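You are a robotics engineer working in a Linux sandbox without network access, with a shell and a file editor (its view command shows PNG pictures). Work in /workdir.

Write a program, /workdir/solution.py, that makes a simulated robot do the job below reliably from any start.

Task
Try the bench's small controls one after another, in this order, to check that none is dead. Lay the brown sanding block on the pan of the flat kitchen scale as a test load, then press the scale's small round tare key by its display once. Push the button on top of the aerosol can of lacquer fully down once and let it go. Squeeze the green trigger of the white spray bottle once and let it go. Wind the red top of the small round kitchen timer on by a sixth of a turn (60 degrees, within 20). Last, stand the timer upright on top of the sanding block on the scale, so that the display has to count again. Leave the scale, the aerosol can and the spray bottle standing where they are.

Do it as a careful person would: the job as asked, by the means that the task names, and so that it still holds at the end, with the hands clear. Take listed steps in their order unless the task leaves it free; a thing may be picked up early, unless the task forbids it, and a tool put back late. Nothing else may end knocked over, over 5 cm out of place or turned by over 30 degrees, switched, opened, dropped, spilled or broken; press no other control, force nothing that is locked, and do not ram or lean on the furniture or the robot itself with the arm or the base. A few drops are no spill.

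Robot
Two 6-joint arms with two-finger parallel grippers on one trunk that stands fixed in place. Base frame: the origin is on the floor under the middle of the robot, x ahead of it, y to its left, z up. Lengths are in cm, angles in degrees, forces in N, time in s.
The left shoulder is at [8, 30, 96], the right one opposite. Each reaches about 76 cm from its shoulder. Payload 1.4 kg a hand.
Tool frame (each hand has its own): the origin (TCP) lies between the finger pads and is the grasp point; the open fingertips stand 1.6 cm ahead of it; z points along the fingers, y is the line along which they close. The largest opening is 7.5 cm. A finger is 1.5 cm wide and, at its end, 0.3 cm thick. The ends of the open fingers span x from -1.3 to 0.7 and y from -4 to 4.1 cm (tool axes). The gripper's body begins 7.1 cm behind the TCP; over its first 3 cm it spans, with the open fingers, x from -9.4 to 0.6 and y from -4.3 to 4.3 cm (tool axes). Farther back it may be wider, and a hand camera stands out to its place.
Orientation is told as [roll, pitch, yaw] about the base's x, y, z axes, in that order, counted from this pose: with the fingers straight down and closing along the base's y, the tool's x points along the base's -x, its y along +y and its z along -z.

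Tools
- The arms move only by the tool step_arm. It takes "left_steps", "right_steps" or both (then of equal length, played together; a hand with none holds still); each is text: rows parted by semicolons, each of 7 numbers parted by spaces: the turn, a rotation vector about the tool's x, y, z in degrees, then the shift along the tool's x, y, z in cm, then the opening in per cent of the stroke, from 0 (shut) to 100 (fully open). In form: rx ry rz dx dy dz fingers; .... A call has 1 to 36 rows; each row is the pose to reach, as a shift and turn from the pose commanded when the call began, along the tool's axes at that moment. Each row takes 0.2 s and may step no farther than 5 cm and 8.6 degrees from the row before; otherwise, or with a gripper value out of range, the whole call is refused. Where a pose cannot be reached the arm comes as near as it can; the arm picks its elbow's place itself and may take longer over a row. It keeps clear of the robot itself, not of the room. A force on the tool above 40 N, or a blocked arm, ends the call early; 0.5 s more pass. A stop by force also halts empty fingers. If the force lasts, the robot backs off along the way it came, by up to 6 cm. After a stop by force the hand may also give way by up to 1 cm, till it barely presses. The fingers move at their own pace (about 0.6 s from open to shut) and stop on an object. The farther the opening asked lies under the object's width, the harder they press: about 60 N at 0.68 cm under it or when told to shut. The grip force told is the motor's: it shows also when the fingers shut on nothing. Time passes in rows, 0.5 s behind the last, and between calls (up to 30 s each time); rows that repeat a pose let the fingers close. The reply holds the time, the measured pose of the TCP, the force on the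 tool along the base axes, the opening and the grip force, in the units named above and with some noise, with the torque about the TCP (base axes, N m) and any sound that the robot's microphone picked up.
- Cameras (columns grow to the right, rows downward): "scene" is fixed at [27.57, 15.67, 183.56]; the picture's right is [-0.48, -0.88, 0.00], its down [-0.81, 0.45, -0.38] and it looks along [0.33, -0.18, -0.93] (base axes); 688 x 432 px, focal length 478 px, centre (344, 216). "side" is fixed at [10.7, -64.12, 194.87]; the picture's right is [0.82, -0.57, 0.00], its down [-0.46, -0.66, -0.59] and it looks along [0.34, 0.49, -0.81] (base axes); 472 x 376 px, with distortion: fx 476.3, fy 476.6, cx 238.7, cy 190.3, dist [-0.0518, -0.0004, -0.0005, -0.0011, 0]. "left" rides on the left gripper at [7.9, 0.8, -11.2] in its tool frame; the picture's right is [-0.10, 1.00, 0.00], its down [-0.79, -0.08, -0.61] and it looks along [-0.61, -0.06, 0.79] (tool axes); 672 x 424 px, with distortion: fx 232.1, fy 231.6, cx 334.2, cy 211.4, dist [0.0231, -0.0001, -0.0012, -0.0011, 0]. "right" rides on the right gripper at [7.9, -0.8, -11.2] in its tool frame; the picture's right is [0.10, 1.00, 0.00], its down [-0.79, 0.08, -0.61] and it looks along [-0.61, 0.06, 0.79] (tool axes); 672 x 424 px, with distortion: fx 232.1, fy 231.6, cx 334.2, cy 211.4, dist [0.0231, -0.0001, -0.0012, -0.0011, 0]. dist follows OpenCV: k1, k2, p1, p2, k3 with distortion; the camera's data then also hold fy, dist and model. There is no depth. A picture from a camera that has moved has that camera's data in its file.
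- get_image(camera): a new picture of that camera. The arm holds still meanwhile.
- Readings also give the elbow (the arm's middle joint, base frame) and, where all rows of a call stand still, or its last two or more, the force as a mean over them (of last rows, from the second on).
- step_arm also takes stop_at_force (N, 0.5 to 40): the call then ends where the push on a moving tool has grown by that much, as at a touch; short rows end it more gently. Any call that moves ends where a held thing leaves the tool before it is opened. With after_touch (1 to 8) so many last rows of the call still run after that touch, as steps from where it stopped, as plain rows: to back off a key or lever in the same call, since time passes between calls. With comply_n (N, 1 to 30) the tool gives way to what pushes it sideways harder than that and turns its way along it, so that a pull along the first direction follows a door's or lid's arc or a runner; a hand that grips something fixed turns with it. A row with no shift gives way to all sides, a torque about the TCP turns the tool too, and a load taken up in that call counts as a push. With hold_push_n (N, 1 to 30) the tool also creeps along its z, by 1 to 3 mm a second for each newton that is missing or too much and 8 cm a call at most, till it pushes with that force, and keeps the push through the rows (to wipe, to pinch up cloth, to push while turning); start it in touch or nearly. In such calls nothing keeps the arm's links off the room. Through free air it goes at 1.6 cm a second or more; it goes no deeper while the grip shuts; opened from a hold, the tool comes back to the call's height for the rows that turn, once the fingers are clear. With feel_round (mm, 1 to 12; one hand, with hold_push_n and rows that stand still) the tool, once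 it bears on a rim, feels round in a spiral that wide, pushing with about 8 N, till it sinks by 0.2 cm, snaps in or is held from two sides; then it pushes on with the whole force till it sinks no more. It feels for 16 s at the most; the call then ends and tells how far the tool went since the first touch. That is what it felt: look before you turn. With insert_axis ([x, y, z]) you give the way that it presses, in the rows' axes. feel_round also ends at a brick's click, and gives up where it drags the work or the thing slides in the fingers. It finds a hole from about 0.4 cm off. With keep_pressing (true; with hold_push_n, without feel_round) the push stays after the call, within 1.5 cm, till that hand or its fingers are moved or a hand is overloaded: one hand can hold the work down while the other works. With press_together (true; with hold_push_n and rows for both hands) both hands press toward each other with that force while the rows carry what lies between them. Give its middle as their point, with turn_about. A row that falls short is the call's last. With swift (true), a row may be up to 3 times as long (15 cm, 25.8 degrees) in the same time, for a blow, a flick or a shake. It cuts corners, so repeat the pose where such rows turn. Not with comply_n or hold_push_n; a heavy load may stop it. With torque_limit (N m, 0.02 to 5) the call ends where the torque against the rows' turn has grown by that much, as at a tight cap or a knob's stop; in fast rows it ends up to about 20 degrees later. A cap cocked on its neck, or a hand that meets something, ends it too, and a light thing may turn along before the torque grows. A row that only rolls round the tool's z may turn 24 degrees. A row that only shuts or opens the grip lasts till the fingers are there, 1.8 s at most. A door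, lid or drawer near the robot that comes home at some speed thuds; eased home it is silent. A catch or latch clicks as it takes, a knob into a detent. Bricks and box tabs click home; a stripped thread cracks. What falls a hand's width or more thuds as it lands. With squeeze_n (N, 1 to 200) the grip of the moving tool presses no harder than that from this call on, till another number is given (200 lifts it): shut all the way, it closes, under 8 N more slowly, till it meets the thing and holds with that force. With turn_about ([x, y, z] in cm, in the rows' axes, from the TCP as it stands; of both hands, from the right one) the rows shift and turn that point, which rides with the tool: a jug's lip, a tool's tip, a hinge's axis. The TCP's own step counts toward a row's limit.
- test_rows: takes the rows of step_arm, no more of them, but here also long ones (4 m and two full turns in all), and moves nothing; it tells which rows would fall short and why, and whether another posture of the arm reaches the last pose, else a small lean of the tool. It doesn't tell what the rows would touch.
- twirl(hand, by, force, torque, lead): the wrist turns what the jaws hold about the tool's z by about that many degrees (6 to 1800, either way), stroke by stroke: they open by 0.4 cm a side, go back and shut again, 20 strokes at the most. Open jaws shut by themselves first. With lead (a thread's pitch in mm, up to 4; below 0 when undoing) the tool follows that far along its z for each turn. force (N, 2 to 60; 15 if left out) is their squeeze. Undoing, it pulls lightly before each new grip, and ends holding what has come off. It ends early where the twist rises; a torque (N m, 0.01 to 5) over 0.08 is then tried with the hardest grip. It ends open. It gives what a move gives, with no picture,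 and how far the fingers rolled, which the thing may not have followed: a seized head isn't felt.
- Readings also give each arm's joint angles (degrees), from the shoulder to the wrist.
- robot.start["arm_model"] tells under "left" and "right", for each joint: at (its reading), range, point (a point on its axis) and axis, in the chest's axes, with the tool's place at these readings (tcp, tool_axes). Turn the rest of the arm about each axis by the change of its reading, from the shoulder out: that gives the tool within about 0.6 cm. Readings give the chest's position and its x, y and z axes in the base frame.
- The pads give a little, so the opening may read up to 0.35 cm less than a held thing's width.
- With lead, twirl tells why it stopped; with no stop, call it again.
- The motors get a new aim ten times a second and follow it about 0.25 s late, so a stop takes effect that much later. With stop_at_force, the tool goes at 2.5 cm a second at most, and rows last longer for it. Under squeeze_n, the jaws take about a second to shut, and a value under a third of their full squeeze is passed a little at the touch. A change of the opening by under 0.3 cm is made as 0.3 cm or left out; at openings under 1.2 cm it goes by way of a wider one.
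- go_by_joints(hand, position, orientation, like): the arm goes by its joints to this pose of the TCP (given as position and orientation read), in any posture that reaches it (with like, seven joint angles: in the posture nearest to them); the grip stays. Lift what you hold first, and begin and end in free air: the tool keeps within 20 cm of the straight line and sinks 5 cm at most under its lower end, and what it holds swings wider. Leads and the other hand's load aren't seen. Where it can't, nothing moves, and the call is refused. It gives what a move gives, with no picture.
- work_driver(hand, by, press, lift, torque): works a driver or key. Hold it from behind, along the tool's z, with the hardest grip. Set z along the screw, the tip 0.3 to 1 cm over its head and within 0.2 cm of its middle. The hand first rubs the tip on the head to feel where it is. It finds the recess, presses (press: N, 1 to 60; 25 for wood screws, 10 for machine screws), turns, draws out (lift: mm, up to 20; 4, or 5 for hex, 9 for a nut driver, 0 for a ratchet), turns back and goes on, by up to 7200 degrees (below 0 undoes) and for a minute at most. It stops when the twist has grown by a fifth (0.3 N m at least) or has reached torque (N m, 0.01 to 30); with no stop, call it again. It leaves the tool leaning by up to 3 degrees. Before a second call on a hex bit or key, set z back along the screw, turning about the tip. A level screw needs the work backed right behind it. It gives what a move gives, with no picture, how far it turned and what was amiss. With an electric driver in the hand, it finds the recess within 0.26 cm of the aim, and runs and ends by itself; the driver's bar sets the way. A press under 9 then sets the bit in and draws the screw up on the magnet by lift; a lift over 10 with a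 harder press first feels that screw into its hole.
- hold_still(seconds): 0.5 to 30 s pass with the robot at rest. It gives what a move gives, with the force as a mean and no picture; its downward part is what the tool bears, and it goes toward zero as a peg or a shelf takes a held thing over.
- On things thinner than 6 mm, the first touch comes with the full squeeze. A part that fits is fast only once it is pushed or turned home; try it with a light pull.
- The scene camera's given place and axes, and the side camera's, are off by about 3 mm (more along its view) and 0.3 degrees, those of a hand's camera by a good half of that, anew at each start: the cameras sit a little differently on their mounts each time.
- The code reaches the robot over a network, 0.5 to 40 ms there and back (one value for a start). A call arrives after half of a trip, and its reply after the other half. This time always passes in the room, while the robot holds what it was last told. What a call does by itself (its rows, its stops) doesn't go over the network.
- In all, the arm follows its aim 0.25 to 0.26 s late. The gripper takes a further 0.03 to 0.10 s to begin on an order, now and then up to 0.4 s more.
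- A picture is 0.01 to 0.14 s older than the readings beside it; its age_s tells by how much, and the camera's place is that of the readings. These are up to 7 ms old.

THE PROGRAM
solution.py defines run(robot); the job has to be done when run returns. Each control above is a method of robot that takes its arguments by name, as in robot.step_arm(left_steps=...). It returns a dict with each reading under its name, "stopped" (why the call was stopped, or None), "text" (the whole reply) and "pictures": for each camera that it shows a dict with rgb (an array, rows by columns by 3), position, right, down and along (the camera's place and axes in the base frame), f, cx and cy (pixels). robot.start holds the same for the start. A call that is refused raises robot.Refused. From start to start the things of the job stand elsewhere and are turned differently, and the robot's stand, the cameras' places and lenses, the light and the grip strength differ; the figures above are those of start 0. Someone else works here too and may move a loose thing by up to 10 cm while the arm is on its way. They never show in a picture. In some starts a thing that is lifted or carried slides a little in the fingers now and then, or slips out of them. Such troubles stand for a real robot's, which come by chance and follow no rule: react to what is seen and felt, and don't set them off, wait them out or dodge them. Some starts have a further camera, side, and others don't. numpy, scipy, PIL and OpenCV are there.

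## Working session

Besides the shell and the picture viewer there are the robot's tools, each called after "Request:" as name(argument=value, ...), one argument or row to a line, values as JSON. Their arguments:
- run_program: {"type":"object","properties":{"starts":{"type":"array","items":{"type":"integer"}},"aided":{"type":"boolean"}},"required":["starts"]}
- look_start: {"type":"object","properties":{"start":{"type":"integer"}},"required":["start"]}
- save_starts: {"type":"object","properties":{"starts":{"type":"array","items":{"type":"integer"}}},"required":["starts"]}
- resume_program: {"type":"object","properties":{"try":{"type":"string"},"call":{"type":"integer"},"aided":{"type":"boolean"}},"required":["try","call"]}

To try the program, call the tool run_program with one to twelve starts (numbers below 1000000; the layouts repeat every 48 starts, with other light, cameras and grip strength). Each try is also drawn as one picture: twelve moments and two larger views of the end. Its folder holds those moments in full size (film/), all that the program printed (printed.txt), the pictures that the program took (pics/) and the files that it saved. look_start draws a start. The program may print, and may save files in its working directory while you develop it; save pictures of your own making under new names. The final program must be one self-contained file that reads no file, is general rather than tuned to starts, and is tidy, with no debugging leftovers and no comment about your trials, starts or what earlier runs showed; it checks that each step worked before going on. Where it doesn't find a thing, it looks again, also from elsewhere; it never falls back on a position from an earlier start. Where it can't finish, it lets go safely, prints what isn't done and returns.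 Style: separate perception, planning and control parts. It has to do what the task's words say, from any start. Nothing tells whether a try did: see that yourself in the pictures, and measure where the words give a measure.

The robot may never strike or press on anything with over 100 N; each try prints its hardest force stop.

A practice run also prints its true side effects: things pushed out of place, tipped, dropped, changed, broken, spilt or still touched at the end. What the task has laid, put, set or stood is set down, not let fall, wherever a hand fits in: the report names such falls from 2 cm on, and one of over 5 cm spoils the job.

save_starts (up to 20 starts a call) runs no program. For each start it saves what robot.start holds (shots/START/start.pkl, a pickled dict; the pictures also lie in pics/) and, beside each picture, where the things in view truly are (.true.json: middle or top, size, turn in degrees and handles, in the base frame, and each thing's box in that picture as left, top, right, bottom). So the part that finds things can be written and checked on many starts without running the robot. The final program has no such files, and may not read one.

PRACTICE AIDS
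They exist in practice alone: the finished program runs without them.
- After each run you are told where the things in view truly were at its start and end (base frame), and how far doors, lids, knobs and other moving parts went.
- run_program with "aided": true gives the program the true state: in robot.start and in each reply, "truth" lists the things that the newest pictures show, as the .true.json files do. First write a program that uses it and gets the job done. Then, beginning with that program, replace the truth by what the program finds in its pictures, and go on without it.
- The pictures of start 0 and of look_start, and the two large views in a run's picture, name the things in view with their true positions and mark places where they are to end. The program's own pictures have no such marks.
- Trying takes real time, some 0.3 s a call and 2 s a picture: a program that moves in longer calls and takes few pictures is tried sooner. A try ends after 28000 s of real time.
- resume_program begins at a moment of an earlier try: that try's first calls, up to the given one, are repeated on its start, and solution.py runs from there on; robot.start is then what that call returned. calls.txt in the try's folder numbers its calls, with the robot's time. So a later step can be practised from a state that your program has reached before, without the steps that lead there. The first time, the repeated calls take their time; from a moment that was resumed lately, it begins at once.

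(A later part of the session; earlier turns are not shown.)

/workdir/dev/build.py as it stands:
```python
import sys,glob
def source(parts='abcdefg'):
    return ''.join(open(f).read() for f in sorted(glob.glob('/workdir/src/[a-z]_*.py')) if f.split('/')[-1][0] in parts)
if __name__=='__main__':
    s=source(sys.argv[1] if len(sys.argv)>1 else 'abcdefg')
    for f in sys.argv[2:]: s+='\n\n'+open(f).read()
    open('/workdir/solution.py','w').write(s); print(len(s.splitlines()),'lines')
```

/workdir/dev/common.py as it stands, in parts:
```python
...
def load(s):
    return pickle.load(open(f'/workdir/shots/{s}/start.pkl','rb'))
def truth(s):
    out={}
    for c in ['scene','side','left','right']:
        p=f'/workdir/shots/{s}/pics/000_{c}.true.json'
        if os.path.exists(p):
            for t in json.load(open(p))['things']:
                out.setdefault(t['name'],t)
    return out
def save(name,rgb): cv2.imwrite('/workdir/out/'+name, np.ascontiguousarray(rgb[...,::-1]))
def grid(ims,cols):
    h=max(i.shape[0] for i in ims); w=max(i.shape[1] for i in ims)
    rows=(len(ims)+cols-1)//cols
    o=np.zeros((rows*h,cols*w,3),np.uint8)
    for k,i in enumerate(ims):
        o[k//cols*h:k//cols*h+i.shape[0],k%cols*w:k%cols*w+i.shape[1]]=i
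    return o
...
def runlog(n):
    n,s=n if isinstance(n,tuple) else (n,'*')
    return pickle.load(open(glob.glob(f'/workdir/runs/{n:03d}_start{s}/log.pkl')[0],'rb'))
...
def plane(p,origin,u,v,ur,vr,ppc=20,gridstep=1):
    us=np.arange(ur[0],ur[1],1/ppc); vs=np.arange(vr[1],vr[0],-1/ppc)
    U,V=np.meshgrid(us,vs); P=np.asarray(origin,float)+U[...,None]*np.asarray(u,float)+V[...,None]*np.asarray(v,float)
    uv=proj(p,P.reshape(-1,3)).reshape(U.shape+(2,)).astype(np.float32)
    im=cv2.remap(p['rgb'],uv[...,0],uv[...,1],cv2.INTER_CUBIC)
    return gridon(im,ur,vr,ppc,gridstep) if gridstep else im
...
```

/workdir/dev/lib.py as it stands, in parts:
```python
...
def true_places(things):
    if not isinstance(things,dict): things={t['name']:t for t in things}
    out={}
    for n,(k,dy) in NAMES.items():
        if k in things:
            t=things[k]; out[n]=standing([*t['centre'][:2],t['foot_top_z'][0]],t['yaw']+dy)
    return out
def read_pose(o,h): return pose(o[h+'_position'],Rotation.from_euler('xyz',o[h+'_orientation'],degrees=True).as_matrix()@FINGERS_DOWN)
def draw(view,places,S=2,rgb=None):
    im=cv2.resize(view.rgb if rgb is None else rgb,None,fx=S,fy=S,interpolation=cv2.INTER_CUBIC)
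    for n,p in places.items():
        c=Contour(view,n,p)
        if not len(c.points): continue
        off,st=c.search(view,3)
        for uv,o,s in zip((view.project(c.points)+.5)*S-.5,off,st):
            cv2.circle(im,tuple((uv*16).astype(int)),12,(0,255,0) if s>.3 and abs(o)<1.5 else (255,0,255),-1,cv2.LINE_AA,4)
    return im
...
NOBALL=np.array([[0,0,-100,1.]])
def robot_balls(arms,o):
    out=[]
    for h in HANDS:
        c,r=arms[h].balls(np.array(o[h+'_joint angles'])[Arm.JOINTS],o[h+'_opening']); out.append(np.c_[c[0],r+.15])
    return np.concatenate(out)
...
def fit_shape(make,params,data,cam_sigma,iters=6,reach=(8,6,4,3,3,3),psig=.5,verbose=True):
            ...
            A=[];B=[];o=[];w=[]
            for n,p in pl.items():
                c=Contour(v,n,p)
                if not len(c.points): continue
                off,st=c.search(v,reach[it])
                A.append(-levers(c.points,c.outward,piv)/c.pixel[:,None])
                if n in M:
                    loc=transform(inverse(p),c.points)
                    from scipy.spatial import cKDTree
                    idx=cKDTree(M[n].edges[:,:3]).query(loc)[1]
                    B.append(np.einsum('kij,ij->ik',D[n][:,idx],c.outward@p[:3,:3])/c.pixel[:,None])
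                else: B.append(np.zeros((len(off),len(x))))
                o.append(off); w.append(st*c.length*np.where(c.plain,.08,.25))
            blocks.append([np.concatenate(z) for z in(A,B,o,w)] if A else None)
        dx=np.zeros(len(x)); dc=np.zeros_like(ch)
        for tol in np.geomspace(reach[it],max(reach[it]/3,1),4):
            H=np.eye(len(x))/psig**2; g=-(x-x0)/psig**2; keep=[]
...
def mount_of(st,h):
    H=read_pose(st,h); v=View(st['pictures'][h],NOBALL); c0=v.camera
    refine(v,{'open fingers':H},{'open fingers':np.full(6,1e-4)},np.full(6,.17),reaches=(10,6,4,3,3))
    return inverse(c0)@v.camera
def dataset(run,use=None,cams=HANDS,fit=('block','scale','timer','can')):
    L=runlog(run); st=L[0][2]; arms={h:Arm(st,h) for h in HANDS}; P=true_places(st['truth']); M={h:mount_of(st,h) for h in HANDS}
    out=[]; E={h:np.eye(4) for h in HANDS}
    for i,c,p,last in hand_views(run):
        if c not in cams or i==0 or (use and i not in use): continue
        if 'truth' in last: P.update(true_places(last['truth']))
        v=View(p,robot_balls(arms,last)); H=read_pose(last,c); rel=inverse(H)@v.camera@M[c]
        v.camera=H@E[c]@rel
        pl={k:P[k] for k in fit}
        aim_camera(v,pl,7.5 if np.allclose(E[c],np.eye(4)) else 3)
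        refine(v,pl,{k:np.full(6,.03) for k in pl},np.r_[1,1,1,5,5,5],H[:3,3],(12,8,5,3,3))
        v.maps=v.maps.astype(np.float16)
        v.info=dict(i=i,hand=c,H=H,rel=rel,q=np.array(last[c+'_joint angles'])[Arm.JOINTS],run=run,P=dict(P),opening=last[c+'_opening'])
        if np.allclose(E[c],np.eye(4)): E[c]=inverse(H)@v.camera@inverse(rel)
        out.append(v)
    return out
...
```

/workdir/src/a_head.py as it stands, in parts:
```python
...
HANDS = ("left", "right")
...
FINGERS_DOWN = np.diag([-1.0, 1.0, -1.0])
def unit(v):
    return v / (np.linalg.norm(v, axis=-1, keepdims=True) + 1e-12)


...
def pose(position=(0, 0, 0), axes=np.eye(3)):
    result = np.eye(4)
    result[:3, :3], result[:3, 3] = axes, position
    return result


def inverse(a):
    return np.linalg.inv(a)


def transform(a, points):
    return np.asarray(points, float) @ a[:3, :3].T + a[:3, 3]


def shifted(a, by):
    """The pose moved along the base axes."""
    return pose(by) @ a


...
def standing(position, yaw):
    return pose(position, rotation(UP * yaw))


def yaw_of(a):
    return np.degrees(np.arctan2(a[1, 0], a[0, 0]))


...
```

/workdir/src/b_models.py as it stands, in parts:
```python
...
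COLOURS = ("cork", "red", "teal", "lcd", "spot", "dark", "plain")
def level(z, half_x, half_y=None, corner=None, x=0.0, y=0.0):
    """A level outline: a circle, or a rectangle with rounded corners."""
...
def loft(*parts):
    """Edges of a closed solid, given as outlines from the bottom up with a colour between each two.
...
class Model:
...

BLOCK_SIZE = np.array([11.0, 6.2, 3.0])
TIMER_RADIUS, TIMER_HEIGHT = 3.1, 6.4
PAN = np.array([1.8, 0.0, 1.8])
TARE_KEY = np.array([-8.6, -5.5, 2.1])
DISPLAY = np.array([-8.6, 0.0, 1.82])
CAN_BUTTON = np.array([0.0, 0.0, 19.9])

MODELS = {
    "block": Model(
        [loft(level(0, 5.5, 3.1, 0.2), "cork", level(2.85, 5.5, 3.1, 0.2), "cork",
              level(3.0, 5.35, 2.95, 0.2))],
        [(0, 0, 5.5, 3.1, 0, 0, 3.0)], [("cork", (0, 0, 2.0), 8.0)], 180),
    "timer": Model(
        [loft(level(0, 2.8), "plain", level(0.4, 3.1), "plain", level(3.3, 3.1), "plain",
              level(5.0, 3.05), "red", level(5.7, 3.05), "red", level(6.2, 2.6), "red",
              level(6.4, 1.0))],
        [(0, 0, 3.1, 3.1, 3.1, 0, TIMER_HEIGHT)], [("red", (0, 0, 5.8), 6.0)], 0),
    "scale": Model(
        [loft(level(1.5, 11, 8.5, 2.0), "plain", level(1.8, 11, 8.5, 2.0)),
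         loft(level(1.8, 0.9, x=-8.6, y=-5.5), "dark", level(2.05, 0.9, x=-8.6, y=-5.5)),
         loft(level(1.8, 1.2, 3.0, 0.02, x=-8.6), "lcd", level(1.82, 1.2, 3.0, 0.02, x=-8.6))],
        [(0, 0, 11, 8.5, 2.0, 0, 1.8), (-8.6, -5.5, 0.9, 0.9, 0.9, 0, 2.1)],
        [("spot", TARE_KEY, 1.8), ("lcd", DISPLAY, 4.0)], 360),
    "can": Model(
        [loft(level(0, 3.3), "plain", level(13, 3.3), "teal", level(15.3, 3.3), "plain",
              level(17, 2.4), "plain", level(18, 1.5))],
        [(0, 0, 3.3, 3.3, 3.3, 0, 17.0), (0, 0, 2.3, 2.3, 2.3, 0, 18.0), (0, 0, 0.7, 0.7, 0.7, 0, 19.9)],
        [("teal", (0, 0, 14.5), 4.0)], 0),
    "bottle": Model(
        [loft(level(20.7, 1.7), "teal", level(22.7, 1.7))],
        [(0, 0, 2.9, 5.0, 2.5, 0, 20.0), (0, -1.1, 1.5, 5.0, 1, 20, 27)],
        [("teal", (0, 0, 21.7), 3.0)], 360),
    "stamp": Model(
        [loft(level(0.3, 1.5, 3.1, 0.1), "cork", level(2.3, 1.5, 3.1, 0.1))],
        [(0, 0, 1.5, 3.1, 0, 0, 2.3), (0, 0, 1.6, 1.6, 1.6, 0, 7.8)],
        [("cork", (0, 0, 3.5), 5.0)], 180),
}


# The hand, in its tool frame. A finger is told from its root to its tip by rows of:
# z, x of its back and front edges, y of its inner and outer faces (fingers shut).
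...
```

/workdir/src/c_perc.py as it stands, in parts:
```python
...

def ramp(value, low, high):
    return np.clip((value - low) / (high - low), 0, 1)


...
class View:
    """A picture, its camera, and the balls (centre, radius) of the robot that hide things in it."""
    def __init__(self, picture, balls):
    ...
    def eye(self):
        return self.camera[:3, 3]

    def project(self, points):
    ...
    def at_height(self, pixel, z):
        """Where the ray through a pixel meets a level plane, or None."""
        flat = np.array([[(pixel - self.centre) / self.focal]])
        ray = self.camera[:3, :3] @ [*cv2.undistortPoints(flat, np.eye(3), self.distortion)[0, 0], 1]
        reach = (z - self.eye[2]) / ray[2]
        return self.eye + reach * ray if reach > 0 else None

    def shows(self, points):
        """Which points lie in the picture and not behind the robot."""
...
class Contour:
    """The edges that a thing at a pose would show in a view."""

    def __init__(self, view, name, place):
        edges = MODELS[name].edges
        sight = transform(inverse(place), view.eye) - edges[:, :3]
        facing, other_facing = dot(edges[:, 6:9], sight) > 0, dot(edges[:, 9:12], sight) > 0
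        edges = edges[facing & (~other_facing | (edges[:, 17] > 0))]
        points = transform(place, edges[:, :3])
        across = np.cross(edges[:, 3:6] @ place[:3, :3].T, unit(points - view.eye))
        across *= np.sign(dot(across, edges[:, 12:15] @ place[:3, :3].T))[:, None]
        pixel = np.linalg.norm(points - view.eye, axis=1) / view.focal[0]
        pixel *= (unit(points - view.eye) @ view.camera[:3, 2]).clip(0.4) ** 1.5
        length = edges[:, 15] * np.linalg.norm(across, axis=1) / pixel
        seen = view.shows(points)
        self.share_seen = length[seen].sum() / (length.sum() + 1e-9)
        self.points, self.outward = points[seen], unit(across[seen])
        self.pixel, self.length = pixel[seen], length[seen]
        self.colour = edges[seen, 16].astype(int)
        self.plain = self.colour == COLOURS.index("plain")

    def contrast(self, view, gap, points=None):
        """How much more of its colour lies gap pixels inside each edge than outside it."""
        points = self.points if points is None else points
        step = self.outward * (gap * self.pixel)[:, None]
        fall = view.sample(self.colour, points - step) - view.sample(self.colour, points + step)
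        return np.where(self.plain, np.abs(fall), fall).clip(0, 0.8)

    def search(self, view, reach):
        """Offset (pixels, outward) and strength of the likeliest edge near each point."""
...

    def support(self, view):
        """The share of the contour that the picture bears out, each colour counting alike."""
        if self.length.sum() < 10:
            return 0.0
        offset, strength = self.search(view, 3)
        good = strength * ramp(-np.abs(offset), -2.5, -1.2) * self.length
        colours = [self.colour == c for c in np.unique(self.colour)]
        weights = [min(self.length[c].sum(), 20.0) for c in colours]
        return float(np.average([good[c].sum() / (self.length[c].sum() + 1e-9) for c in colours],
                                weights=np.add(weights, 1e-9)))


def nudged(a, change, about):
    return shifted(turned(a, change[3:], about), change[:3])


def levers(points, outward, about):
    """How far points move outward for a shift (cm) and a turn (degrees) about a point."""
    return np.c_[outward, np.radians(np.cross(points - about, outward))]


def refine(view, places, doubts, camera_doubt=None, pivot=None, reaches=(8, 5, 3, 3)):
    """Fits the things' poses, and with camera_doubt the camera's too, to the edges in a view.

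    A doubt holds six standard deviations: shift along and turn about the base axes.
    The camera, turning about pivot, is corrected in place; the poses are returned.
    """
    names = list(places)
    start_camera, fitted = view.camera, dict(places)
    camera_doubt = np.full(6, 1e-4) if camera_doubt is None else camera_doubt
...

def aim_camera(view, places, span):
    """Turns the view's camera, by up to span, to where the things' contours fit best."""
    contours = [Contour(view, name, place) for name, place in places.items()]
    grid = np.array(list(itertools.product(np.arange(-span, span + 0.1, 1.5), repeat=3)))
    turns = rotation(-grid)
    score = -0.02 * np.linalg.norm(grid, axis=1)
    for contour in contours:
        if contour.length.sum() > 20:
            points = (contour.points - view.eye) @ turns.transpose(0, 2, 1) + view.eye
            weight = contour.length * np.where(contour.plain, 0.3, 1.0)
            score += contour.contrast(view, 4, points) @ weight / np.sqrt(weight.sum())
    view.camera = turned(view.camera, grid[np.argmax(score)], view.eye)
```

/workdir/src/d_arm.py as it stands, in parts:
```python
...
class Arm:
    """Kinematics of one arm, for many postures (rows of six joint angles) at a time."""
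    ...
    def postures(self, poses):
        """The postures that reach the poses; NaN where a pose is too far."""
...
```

View /workdir/out/z.png

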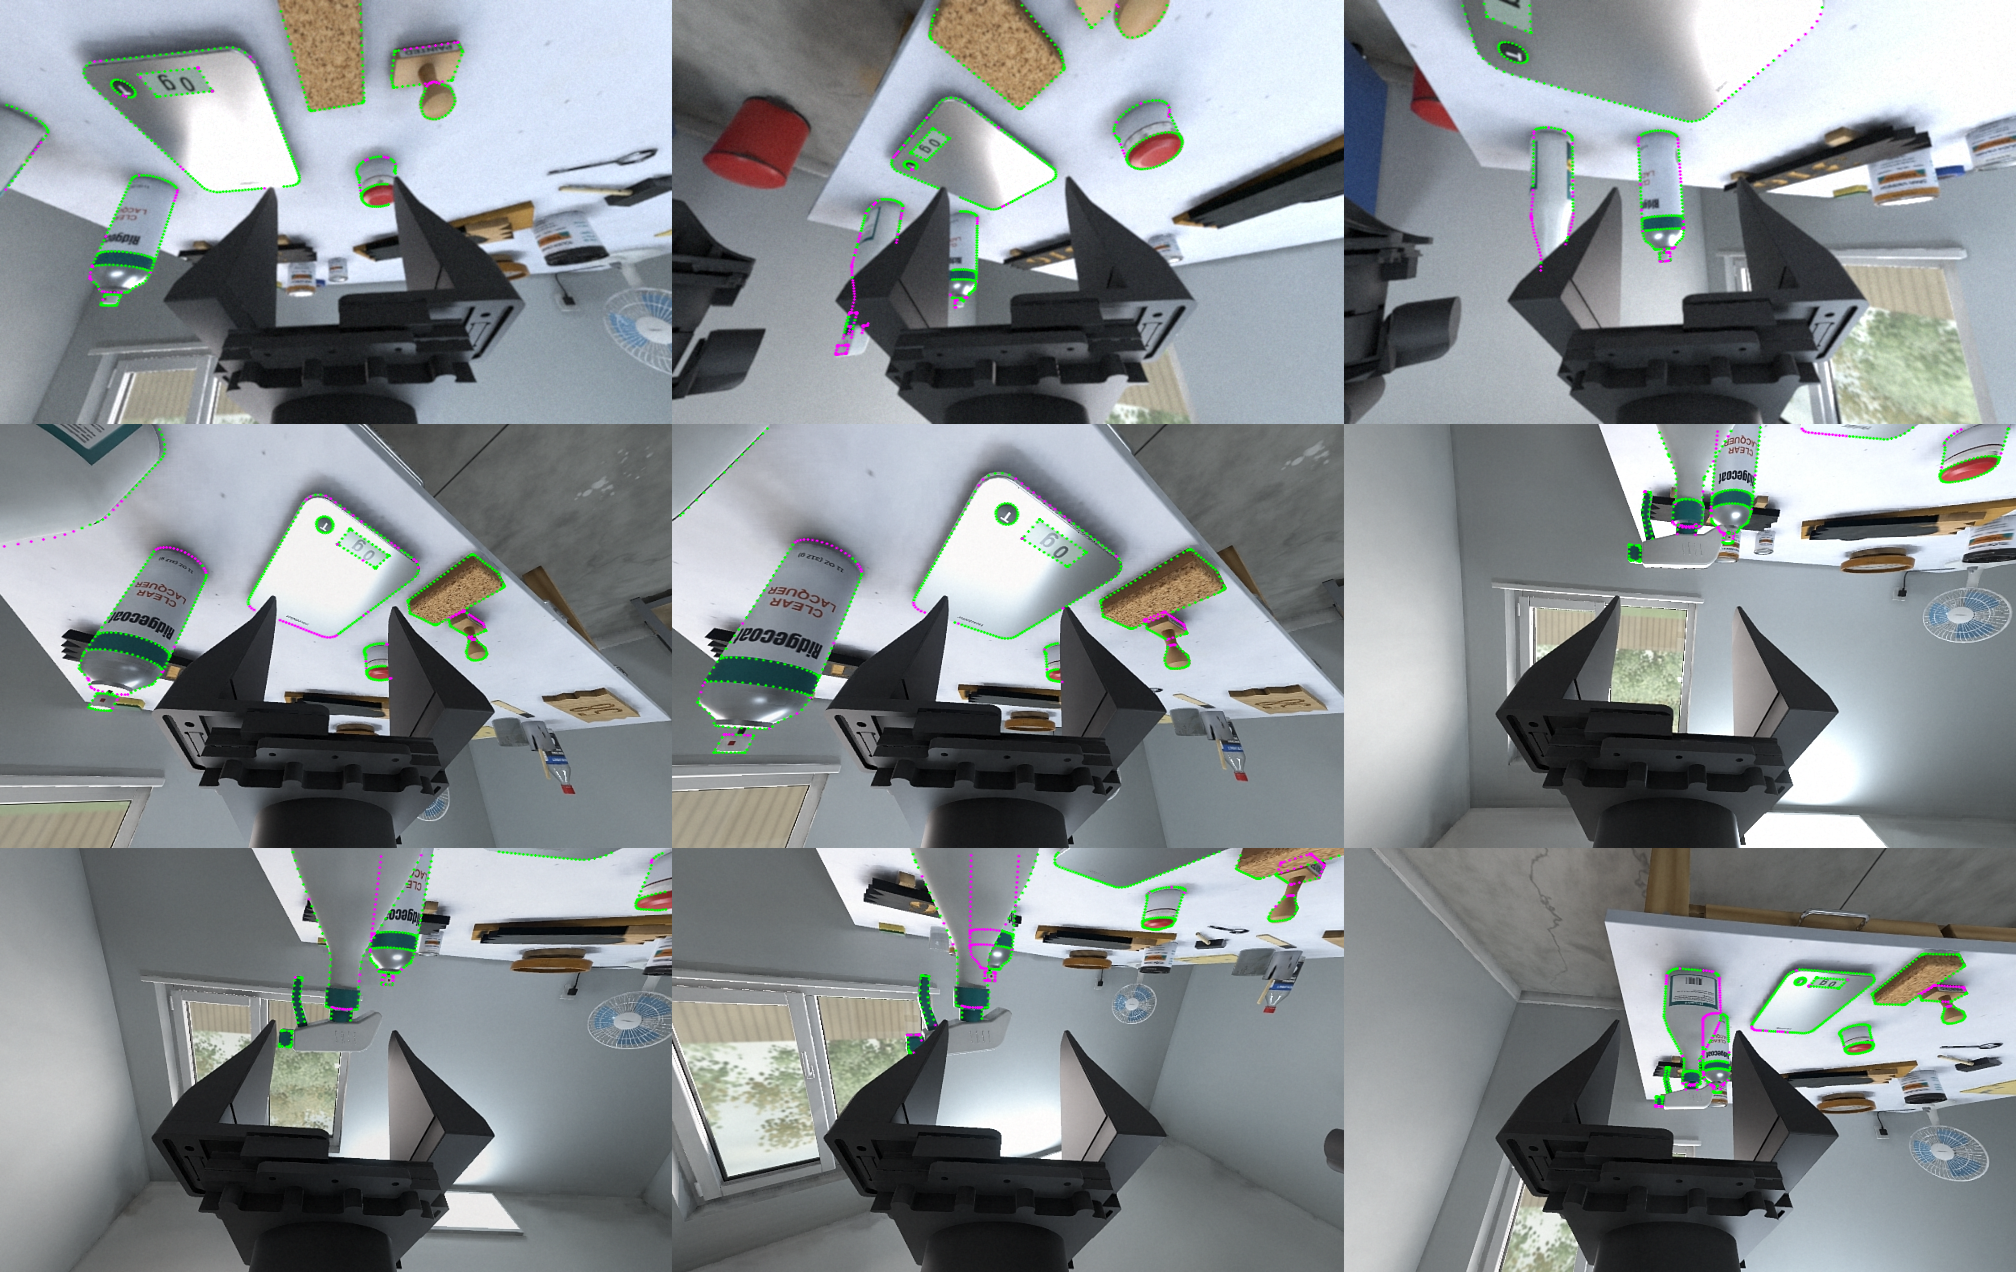

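```bash
cd /workdir; python3 - <<'E'
s=open('/workdir/src/b_models.py').read()
a=s.index('BLOCK_SIZE = '); b=s.index('# The hand, in its tool frame')
s=s[:a]+'''BLOCK_SIZE = np.array([11.0, 6.2, 3.0])
TIMER_RADIUS, TIMER_HEIGHT = 3.1, 6.4
PAN, PAN_SIZE = np.array([1.8, 0.0, 1.8]), np.array([14.0, 14.6])
TARE_KEY = np.array([-8.6, -5.5, 2.1])
DISPLAY = np.array([-8.6, 0.0, 1.8])
CAN_BUTTON = np.array([0.0, 0.0, 19.9])
TRIGGER_GRIP = np.array([0.0, -1.35, 21.0])  # midway between the trigger and the back of the collar

MODELS = {
    "scale": Model(
        [loft(level(1.25, 10.9, 8.37, 2.0), "plain", level(1.8, 10.9, 8.37, 2.0)),
         loft(level(1.8, 0.89, x=-8.6, y=-5.5), "dark", level(1.97, 0.89, x=-8.6, y=-5.5)),
         loft(level(1.8, 1.18, 2.98, 0.02, x=-8.6), "lcd", level(1.82, 1.18, 2.98, 0.02, x=-8.6))],
        [(0, 0, 11, 8.5, 2.0, 0, 1.8), (-8.6, -5.5, 0.9, 0.9, 0.9, 0, 2.1)],
        [("spot", TARE_KEY, 1.8), ("lcd", DISPLAY, 3.0)], 360),
    "block": Model(
        [loft(level(0.3, 5.45, 3.06, 0.35), "cork", level(2.7, 5.45, 3.06, 0.35), "cork",
              level(3.0, 5.1, 2.7, 0.35))],
        [(0, 0, 5.5, 3.1, 0, 0, 3.0)], [("cork", (0, 0, 2.0), 6.0)], 180),
    "timer": Model(
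        [loft(level(0, 3.1), "plain", level(3.4, 3.12), "plain", level(5.07, 3.0), "red", level(5.42, 3.0),
              "red", level(5.85, 2.73), "red", level(6.44, 1.0))],
        [(0, 0, 3.1, 3.1, 3.1, 0, TIMER_HEIGHT)], [("red", (0, 0, 5.8), 5.0)], 0),
    "can": Model(
        [loft(level(0, 3.27), "plain", level(12.85, 3.27), "teal", level(15.11, 3.27), "plain",
              level(16.5, 2.97), "plain", level(17.3, 1.97), "plain", level(18, 1.51)),
         loft(level(18.6, 0.8), "plain", level(19.85, 0.8))],
        [(0, 0, 3.3, 3.3, 3.3, 0, 16.5), (0, 0, 2.4, 2.4, 2.4, 0, 18.0), (0, 0, 0.8, 0.8, 0.8, 0, 19.9)],
        [("teal", (0, 0, 14.5), 2.5)], 0),
    "bottle": Model(
        [loft(level(0, 2.6, 5.4), "plain", level(9.5, 2.6, 5.4), "plain", level(12, 2.6, 4.48), "plain",
              level(14, 2.4, 3.44), "plain", level(16, 1.85, 2.4), "plain", level(18, 1.39), "plain",
              level(20.7, 1.39), None, level(20.77, 1.54), "teal", level(22.43, 1.54), None,
              level(22.5, 0.96), "teal", level(23.8, 0.96), None, level(24, 0.96)),
         loft(level(20.08, 0.56, 0.27, 0.1, y=-4.2), "teal", level(22, 0.56, 0.27, 0.1, y=-4.4), "teal",
              level(24.4, 0.56, 0.27, 0.1, y=-3.76), None, level(24.6, 0.56, 0.27, 0.1, y=-3.76)),
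         loft(level(25.28, 0.7, 0.5, 0.1, y=-5.3), "teal", level(26.56, 0.7, 0.5, 0.1, y=-5.3))],
        [(0, 0, 2.9, 5.5, 2.6, 0, 12.0), (0, 0, 2.6, 4.5, 2.4, 0, 14.5), (0, 0, 2.3, 3.2, 2.3, 0, 17.0),
         (0, 0, 1.7, 1.7, 1.7, 0, 24.0), (0, -4.1, 0.6, 0.6, 0, 20.0, 24.0), (0, -0.8, 1.3, 5.1, 0.5, 23.0, 27.0)],
        [("teal", (0, 0, 21.7), 2.0), ("teal", (0, -5.3, 26.0), 1.5)], 360),
    "stamp": Model(
        [loft(level(0.45, 1.41, 3.02, 0.1), "cork", level(1.95, 1.41, 3.02, 0.1)),
         loft(level(3.5, 0.6), None, level(4.5, 0.6), "cork", level(6.3, 1.38), "cork", level(7.2, 1.38),
              "cork", level(7.6, 1.1))],
        [(0, 0, 1.5, 3.1, 0, 0, 2.3), (0, 0, 1.5, 1.5, 1.5, 0, 7.8)],
        [("cork", (0, 0, 3.5), 3.0)], 180),
}
THINGS = tuple(MODELS)


def distances(name, place, points):
    """How far points lie outside a thing's prisms; below zero inside."""
    local = transform(inverse(place), points)
    x, y, z = local[..., 0], local[..., 1], local[..., 2]
    nearest = np.inf
    for cx, cy, half_x, half_y, corner, bottom, top in MODELS[name].prisms:
        dx, dy = np.abs(x - cx) - half_x + corner, np.abs(y - cy) - half_y + corner
        aside = np.hypot(dx.clip(0), dy.clip(0)) + np.maximum(dx, dy).clip(None, 0) - corner
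        above = np.maximum(z - top, bottom - z)
        outside = np.hypot(aside.clip(0), above.clip(0)) + np.maximum(aside, above).clip(None, 0)
        nearest = np.minimum(nearest, outside)
    return nearest


'''+s[b:]
open('/workdir/src/b_models.py','w').write(s)

s=open('/workdir/src/c_perc.py').read()
s=s.replace('''    def __init__(self, view, name, place):
        edges = MODELS[name].edges''','''    def __init__(self, view, name, place, others=()):
        edges = MODELS[name].edges''')
s=s.replace('''        seen = view.shows(points)
''','''        seen = view.shows(points)
        way = np.linspace(points[seen], view.eye, 2)[1] - points[seen]
        rays = points[seen, None] + unit(way)[:, None] * np.geomspace(0.7, 30, 14)[:, None]
        rays = np.where(np.linalg.norm(rays - points[seen, None], axis=-1, keepdims=True)
                        < np.linalg.norm(way, axis=-1)[:, None, None], rays, view.eye)
        hidden = [distances(other, others[other], rays).min(1) < 0 for other in others if other != name]
        seen[seen] = ~np.any(hidden, axis=0)
''')
s=s.replace('''        way = np.linspace(points[seen], view.eye, 2)[1] - points[seen]
        rays = points[seen, None] + unit(way)[:, None] * np.geomspace(0.7, 30, 14)[:, None]
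        rays = np.where(np.linalg.norm(rays - points[seen, None], axis=-1, keepdims=True)
                        < np.linalg.norm(way, axis=-1)[:, None, None], rays, view.eye)
''','''        rays = points[seen, None] + (view.eye - points[seen, None]) * np.geomspace(0.015, 0.8, 18)[:, None]
''')
s+='''def patches(view, colour, width, height, near, radius):
    """Places at a height, within a radius of near, where the view shows patches of a colour."""
    size = width * view.focal[0] / max(np.linalg.norm([*near[:2], height] - view.eye), 10)
    strength = view.maps[COLOURS.index(colour)]
    blob = cv2.GaussianBlur(strength, (0, 0), size / 4) - 0.6 * cv2.GaussianBlur(strength, (0, 0), size * 0.7)
    peaks = (blob == cv2.dilate(blob, np.ones((int(size / 2) | 3,) * 2))) & (blob > 0.08)
    found = []
    for v, u in np.argwhere(peaks)[np.argsort(-blob[peaks])]:
        point = view.at_height(np.array([u, v]), height)
        if point is not None and np.linalg.norm(point[:2] - near[:2]) < radius and view.shows(point[None])[0]:
            found.append(point)
    return found[:8]


def find(view, name, near, radius, others, doubt=RESTING):
    """Searches a view for a thing whose foot is level with near. Gives its support and pose."""
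    model = MODELS[name]
    guesses = []
    for colour, mark, width in model.marks:
        steps = np.linspace(-1, 1, 7) * max(1.0, width / 2) * (3 if name == "can" else 1)
        shifts = np.array(list(itertools.product(steps, steps, [0])))
        for point in patches(view, colour, width, near[2] + mark[2], near, radius):
            for yaw in np.arange(0, max(model.symmetry, 1), 12):
                place = standing(point, yaw) @ pose(-np.array(mark, float))
                contour = Contour(view, name, place)
                if contour.share_seen > 0.25:
                    gap = max(2.5, (steps[1] - steps[0]) / np.median(contour.pixel) * 0.7)
                    scores = contour.contrast(view, gap, contour.points + shifts[:, None]) @ contour.weights()
                    guesses.append((scores.max(), shifted(place, shifts[np.argmax(scores)]), gap))
    results = [(0.0, None)]
    for _, place, gap in sorted(guesses, key=lambda guess: -guess[0])[:8]:
        reaches = (int(1.5 * gap) + 2, int(gap) + 1, 3, 3)
        place = refine(view, {name: place}, {name: np.maximum(doubt, [2, 2, 0, 0, 0, 12])}, reaches)[name]
        results.append((Contour(view, name, place, others).support(view), place))
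    return max(results, key=lambda result: result[0])


'''
s=s.replace('''    def support(self, view):
        """The share of the contour that the picture bears out, each colour counting alike."""
        if self.length.sum() < 10:
            return 0.0
        offset, strength = self.search(view, 3)
        good = strength * ramp(-np.abs(offset), -2.5, -1.2) * self.length
        colours = [self.colour == c for c in np.unique(self.colour)]
        weights = [min(self.length[c].sum(), 20.0) for c in colours]
        return float(np.average([good[c].sum() / (self.length[c].sum() + 1e-9) for c in colours],
                                weights=np.add(weights, 1e-9)))
''','''    def weights(self):
        """The points' shares of the contour, each colour in sight counting alike."""
        totals = np.bincount(self.colour, self.length, len(COLOURS))
        weights = self.length / np.maximum(totals[self.colour], 20.0)
        return weights / max(weights.sum(), 1.0)

    def support(self, view):
        """The share of the contour that the picture bears out."""
        offset, strength = self.search(view, 3)
        return float((strength * ramp(-np.abs(offset), -2.5, -1.2)) @ self.weights()) * min(1, 2.5 * self.share_seen)
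''')
a=s.index('def refine('); b=s.index('def aim_camera')
s=s[:a]+'''def refine(view, places, doubts, reaches, camera_doubt=1e-8 * np.eye(6), pivot=None):
    """Fits the things' poses, and within camera_doubt the camera's, to the edges in a view.

    A change of pose is a shift along and a turn about the base axes. A thing's doubt holds
    six standard deviations; the camera's is a covariance, for turns about the pivot. The
    camera is corrected in place, with its change and remaining doubt; the poses are returned.
    """
    start_camera, fitted = view.camera, dict(places)
    pivot = view.eye if pivot is None else pivot
    prior = block_diag(np.linalg.inv(camera_doubt), *[np.diag(doubts[name] ** -2.0) for name in places])
    change = np.zeros(len(prior))
    for reach in reaches:
        rows, offsets, weights = [], [], []
        for k, name in enumerate(places, 1):
            contour = Contour(view, name, fitted[name], fitted)
            offset, strength = contour.search(view, reach)
            row = np.zeros((len(offset), len(prior)))
            row[:, :6] = -levers(contour.points, contour.outward, pivot + change[:3])
            row[:, 6 * k:6 * k + 6] = levers(contour.points, contour.outward, fitted[name][:3, 3])
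            rows.append(row / contour.pixel[:, None])
            offsets.append(offset)
            weights.append(strength * contour.length * np.where(contour.plain, 0.03, 0.12))
        rows, offsets, weights = map(np.concatenate, (rows, offsets, weights))
        step = np.zeros(len(prior))
        for tolerance in np.geomspace(reach, max(reach / 3, 1.2), 5):
            weighted = rows.T * weights / (1 + ((offsets - rows @ step) / tolerance) ** 2) ** 2
            information = weighted @ rows + prior
            step = np.linalg.solve(information, weighted @ offsets - prior @ change)
        change += step
        view.camera = nudged(start_camera, change[:6], pivot)
        fitted = {name: nudged(places[name], change[6 * k:6 * k + 6], places[name][:3, 3])
                  for k, name in enumerate(places, 1)}
    view.change, view.doubt = change[:6], np.linalg.inv(information)[:6, :6]
    return fitted


'''+s[b:]
s=s.replace('''def ramp(value''','''RESTING = np.array([0.3, 0.3, 0.03, 0.1, 0.1, 2.0])  # doubt of a thing seen standing on something


def ramp(value''',1)
open('/workdir/src/c_perc.py','w').write(s)
s=open('/workdir/src/a_head.py').read()
s=s.replace("from scipy.spatial","from scipy.linalg import block_diag\nfrom scipy.spatial")
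open('/workdir/src/a_head.py','w').write(s)
s=open('/workdir/dev/lib.py').read()
s=s.replace("t['yaw']+dy)\n","t['yaw']+dy)@pose([0,.35*(n=='bottle'),0])\n")
s=s.replace("np.full(6,1e-4)},np.full(6,.17),reaches=(10,6,4,3,3))","np.full(6,1e-4)},(10,6,4,3,3),np.eye(6)*.17**2)")
s=s.replace("np.r_[1,1,1,5,5,5],H[:3,3],(12,8,5,3,3))","(12,8,5,3,3),np.diag(np.r_[1,1,1,5,5,5]**2),H[:3,3])")
s=s.replace("c=Contour(view,n,p)\n        if not len(c.points): continue\n        off,st=c.search(view,3)\n        for uv","c=Contour(view,n,p,places)\n        if not len(c.points): continue\n        off,st=c.search(view,3)\n        for uv")
open('/workdir/dev/lib.py','w').write(s)
E
cat > dev/t1.py <<'E'
from lib import *
import time
from multiprocessing import Pool
cv2.setNumThreads(1)
cam=sys.argv[1]
def one(s):
    st=load(s); arms={h:Arm(st,h) for h in HANDS}; T=true_places(truth(s))
    v=View(st['pictures'][cam],robot_balls(arms,st)); t=time.time(); P={}; out={}
    for n in THINGS:
        sup,p=find(v,n,np.array([58,0,80.]),50,P)
        sym=MODELS[n].symmetry
        if p is None: out[n]=(0,99,0,0,0,0,0); continue
        if sup>.5: P[n]=p
        d=p[:2,3]-T[n][:2,3]; dy=(yaw_of(p)-yaw_of(T[n])+sym/2)%sym-sym/2 if sym else 0
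        c=Contour(v,n,T[n],T)
        out[n]=(sup,np.linalg.norm(d),dy,*d,c.share_seen,0)
    return out,time.time()-t
if __name__=='__main__':
    R=Pool(2).map(one,range(60))
    print('time',np.mean([r[1] for r in R]))
    for n in THINGS:
        A=np.array([r[0][n] for r in R]); ok=(A[:,1]<2)&(np.abs(A[:,2])<15)
        print(n,'ok',ok.sum(),'sup',np.percentile(A[ok,0],[0,5,25,50]),'d',A[ok,3:5].mean(0),A[ok,3:5].std(0),'yaw',A[ok,2].std().round(1),'bad',[(int(s),*map(float,A[s,[0,1,5]].round(1))) for s in np.where(~ok)[0]])
E
cd dev; export OMP_NUM_THREADS=1 OPENBLAS_NUM_THREADS=1; time python3 t1.py scene;  python3 t1.py side
```

```text
time 2.619495924313863
scale ok 60 sup [0.86 0.92 0.95 0.98] d [0.01 0.04] [0.31 0.33] yaw 0.2 bad []
block ok 60 sup [0.93 1.   1.   1.  ] d [-0.01  0.03] [0.31 0.33] yaw 0.3 bad []
timer ok 60 sup [0.6  0.65 0.69 0.73] d [-0.05 -0.01] [0.36 0.35] yaw 0.0 bad []
can ok 56 sup [0.53 0.6  0.65 0.67] d [0.05 0.03] [0.32 0.33] yaw 0.0 bad [(4, 0.0, 99.0, 0.0), (13, 0.6, 19.5, 1.0), (38, 0.2, 20.0, 1.0), (45, 0.3, 25.1, 1.0)]
bottle ok 57 sup [0.46 0.48 0.51 0.56] d [ 0.04 -0.03] [0.31 0.34] yaw 1.3 bad [(4, 0.0, 99.0, 0.0), (15, 0.6, 6.8, 0.9), (41, 0.5, 10.8, 1.0)]
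stamp ok 37 sup [0.66 0.7  0.78 0.8 ] d [ 0.01 -0.01] [0.34 0.39] yaw 1.8 bad [(1, 0.7, 66.4, 0.0), (2, 0.7, 66.0, 0.5), (7, 0.8, 6.9, 0.2), (8, 0.7, 15.2, 0.0), (10, 0.7, 66.4, 1.0), (12, 0.7, 65.1, 0.3), (15, 0.6, 65.9, 0.4), (20, 0.6, 60.7, 0.5), (25, 0.6, 10.1, 0.1), (26, 0.6, 61.3, 0.0), (31, 0.7, 62.9, 0.6), (32, 0.6, 62.5, 0.6), (33, 0.7, 72.3, 0.8), (39, 0.7, 65.5, 1.0), (40, 0.7, 62.4, 0.3), (41, 0.7, 68.4, 0.0), (43, 0.6, 62.4, 0.6), (44, 0.6, 62.5, 0.7), (46, 0.7, 66.4, 0.3), (49, 0.6, 9.6, 0.1), (50, 0.7, 66.3, 0.2), (56, 0.7, 66.7, 0.3), (58, 0.6, 63.1, 1.0)]
time 3.1006360332171123
scale ok 55 sup [0.7  0.74 0.85 0.93] d [-0.05 -0.05] [0.23 0.27] yaw 0.4 bad [(5, 0.5, 54.8, 1.0), (6, 0.5, 7.0, 0.9), (8, 0.6, 21.7, 1.0), (13, 0.6, 60.9, 1.0), (42, 0.4, 5.1, 0.9)]
block ok 59 sup [0.69 0.8  0.99 1.  ] d [-0.08  0.02] [0.25 0.39] yaw 0.8 bad [(14, 0.7, 2.1, 0.8)]
timer ok 60 sup [0.62 0.67 0.7  0.74] d [ 0.02 -0.09] [0.23 0.3 ] yaw 0.0 bad []
can ok 60 sup [0.53 0.61 0.71 0.74] d [-0.09 -0.05] [0.22 0.28] yaw 0.0 bad []
bottle ok 59 sup [0.54 0.58 0.66 0.7 ] d [-0.05 -0.1 ] [0.27 0.32] yaw 3.8 bad [(41, 0.6, 7.6, 0.9)]
stamp ok 59 sup [0.74 0.85 0.9  0.95] d [ 0.02 -0.07] [0.27 0.33] yaw 3.3 bad [(50, 0.4, 69.3, 0.2)]
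real	1m24.215s
user	2m32.396s
sys	0m0.689s
```

```bash
cd /workdir/dev; cat > t2.py <<'E'
from lib import *
ims=[]
for s,cam in [(4,'scene'),(13,'scene'),(38,'scene'),(45,'scene'),(15,'scene'),(41,'scene'),(10,'scene'),(39,'scene'),(5,'side')]:
    st=load(s); arms={h:Arm(st,h) for h in HANDS}; T=true_places(truth(s))
    v=View(st['pictures'][cam],robot_balls(arms,st)); P={}
    for n in THINGS:
        sup,p=find(v,n,np.array([58,0,80.]),50,P)
        if p is not None: P[n]=p
    im=draw(v,P,1)
    for n,p in P.items(): cv2.putText(im,n,tuple(v.project(p[:3,3]).astype(int)+8),0,.45,(0,0,255),1)
    ims.append(im)
save('z.png',grid(ims,3))
E
python3 t2.py
```

```text
(no output)
```

View /workdir/out/z.png

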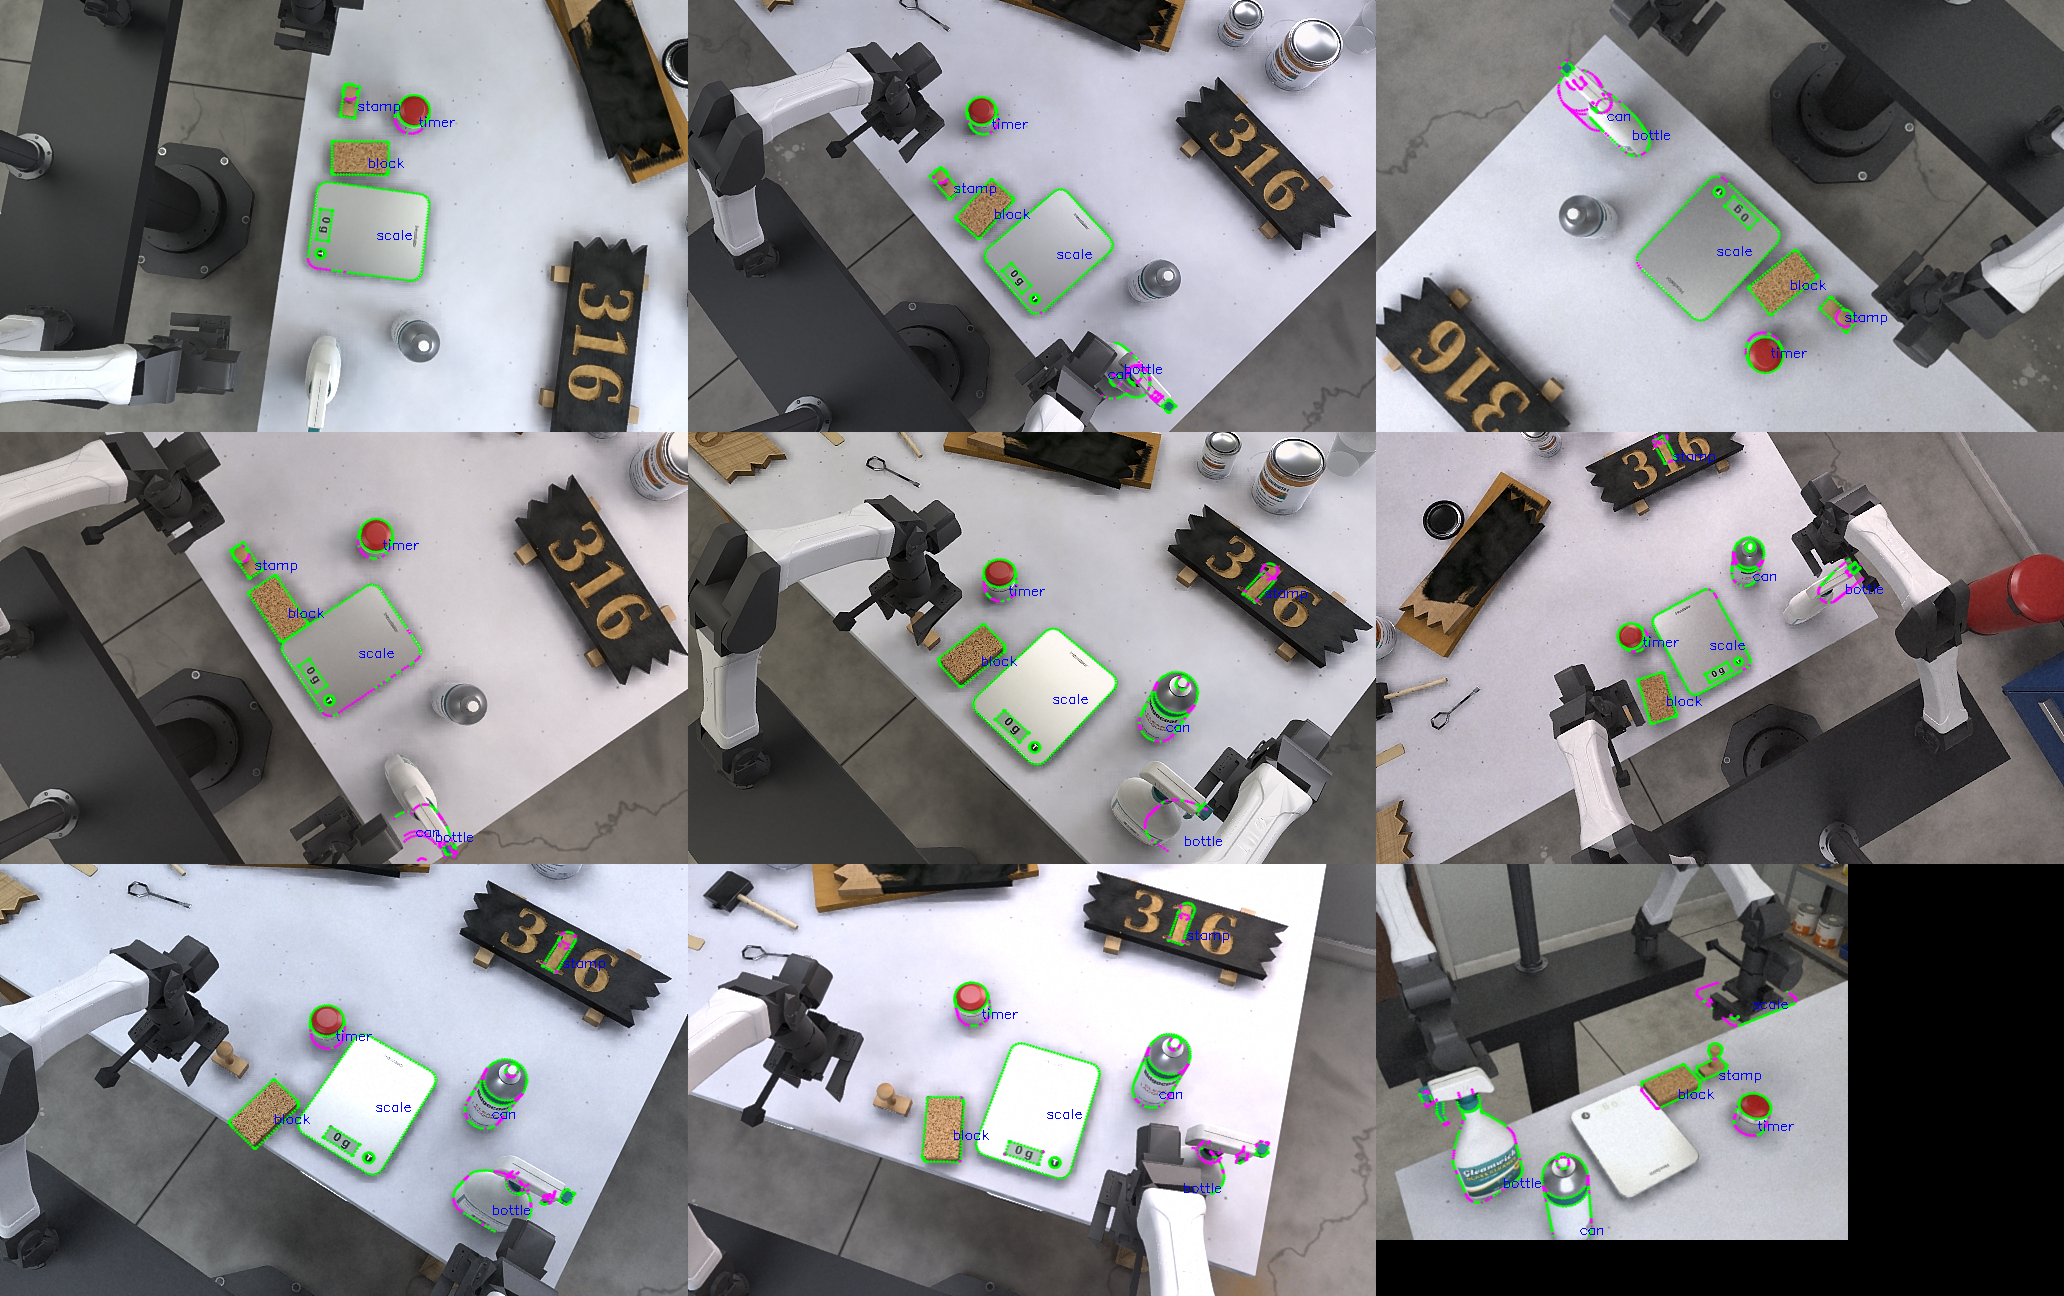

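```bash
cd /workdir/dev; cat > t3.py <<'E'
from lib import *
for s in(0,9,23):
    L=runlog((14,s)); st=L[0][2]
    for h in HANDS:
        arm=Arm(st,h); prev=np.array(st[h+'_joint angles'])[Arm.JOINTS]; D=[];G=[];C=[]
        for i,(n,k,o) in enumerate(L):
            if n=='go_by_joints' and k['hand']==h:
                qc=arm.postures(pose(k['position'],Rotation.from_euler('xyz',k['orientation'],degrees=True).as_matrix()@FINGERS_DOWN))[0]
                q1=np.array(o[h+'_joint angles'])[Arm.JOINTS]; q=np.array(L[i+1][2][h+'_joint angles'])[Arm.JOINTS]
                D.append(qc-prev); G.append(qc-q); C.append(q-q1); prev=q
        D=np.array(D);G=np.array(G)
        f=lambda m,fn: np.array([fn(G[m[:,j],j]) for j in range(6)])
        print(s,h,'up',f(D>3,np.median),f(D>3,np.std),'down',f(D<-3,np.median),f(D<-3,np.std),'creep',np.abs(C).max(0))
st=load(0); p=st['pictures']; 
v=View(p['scene'],NOBALL); 
for s in (4,13,41):
    st=load(s); print(s,[ (np.round(st[h+'_joint angles'])) for h in HANDS])
ims=[]
for s,z in((4,84),(45,84)):
    ims.append(plane(load(s)['pictures']['scene'],[0,0,z],[1,0,0],[0,1,0],(-10,40),(-45,45),8,5))
ims.append(plane(load(5)['pictures']['side'],[12,0,0],[0,1,0],[0,0,1],(-45,45),(60,120),8,5))
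save('z.png',np.hstack([np.pad(i,((0,720-i.shape[0]),(0,0),(0,0))) for i in ims]))
E
python3 t3.py
```

```text
0 left up [-0.01  0.74  0.44  0.28  0.14  0.28] [0.06 0.27 0.21 0.6  0.09 0.11] down [-0.07 -0.42 -0.6  -0.19 -0.22 -0.29] [0.07 0.5  0.57 0.3  0.1  0.12] creep [0.2 0.2 0.7 0.2 0.2 0.3]
0 right up [0.04 0.7  0.33 0.36 0.19 0.32] [0.1  0.32 0.23 0.31 0.15 0.12] down [-0.06 -0.31 -0.51 -0.18 -0.44 -0.28] [0.07 0.5  0.56 0.28 0.15 0.11] creep [0.1 0.4 0.6 0.4 0.2 0.3]
9 left up [0.09 0.57 0.4  0.6  0.33 0.28] [0.11 0.29 0.38 0.71 0.19 0.11] down [-0.08 -0.56 -0.4  -0.03 -0.32 -0.19] [0.05 0.39 0.34 0.53 0.1  0.13] creep [1.1 0.5 0.7 0.9 0.1 0.2]
9 right up [0.14 0.47 0.48 0.34 0.28 0.3 ] [0.1  0.28 0.26 0.27 0.04 0.1 ] down [-0.07 -0.48 -0.44 -0.28 -0.41 -0.36] [0.13 0.49 0.22 0.24 0.2  0.16] creep [0.1 0.8 0.3 0.6 0.3 0.2]
23 left up [ 0.06  0.53  0.39 -0.13  0.16  0.14] [0.11 0.29 0.32 0.28 0.14 0.06] down [-0.22 -0.3  -0.12 -0.09 -0.27 -0.28] [0.14 0.38 0.39 0.33 0.13 0.16] creep [1.  0.4 0.5 0.2 0.2 0.1]
23 right up [0.1  0.49 0.32 0.23 0.47 0.22] [0.09 0.26 0.33 0.35 0.2  0.16] down [-0.05 -0.34 -0.36 -0.14 -0.16 -0.24] [0.09 0.31 0.4  0.26 0.18 0.06] creep [0.2 0.7 0.5 0.9 0.4 0.4]
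4 [array([-0., 27.,  0., 93., 60., 91., -0.]), array([  0.,   8.,   0., 118.,  54.,  90.,  -0.])]
13 [array([-0., 27.,  0., 93., 60., 90., -0.]), array([ 11.,   8.,   0., 119.,  53.,  90.,  11.])]
41 [array([ 0., 27.,  0., 93., 60., 90., -0.]), array([-0., 52.,  0., 53., 74., 90., -0.])]
```

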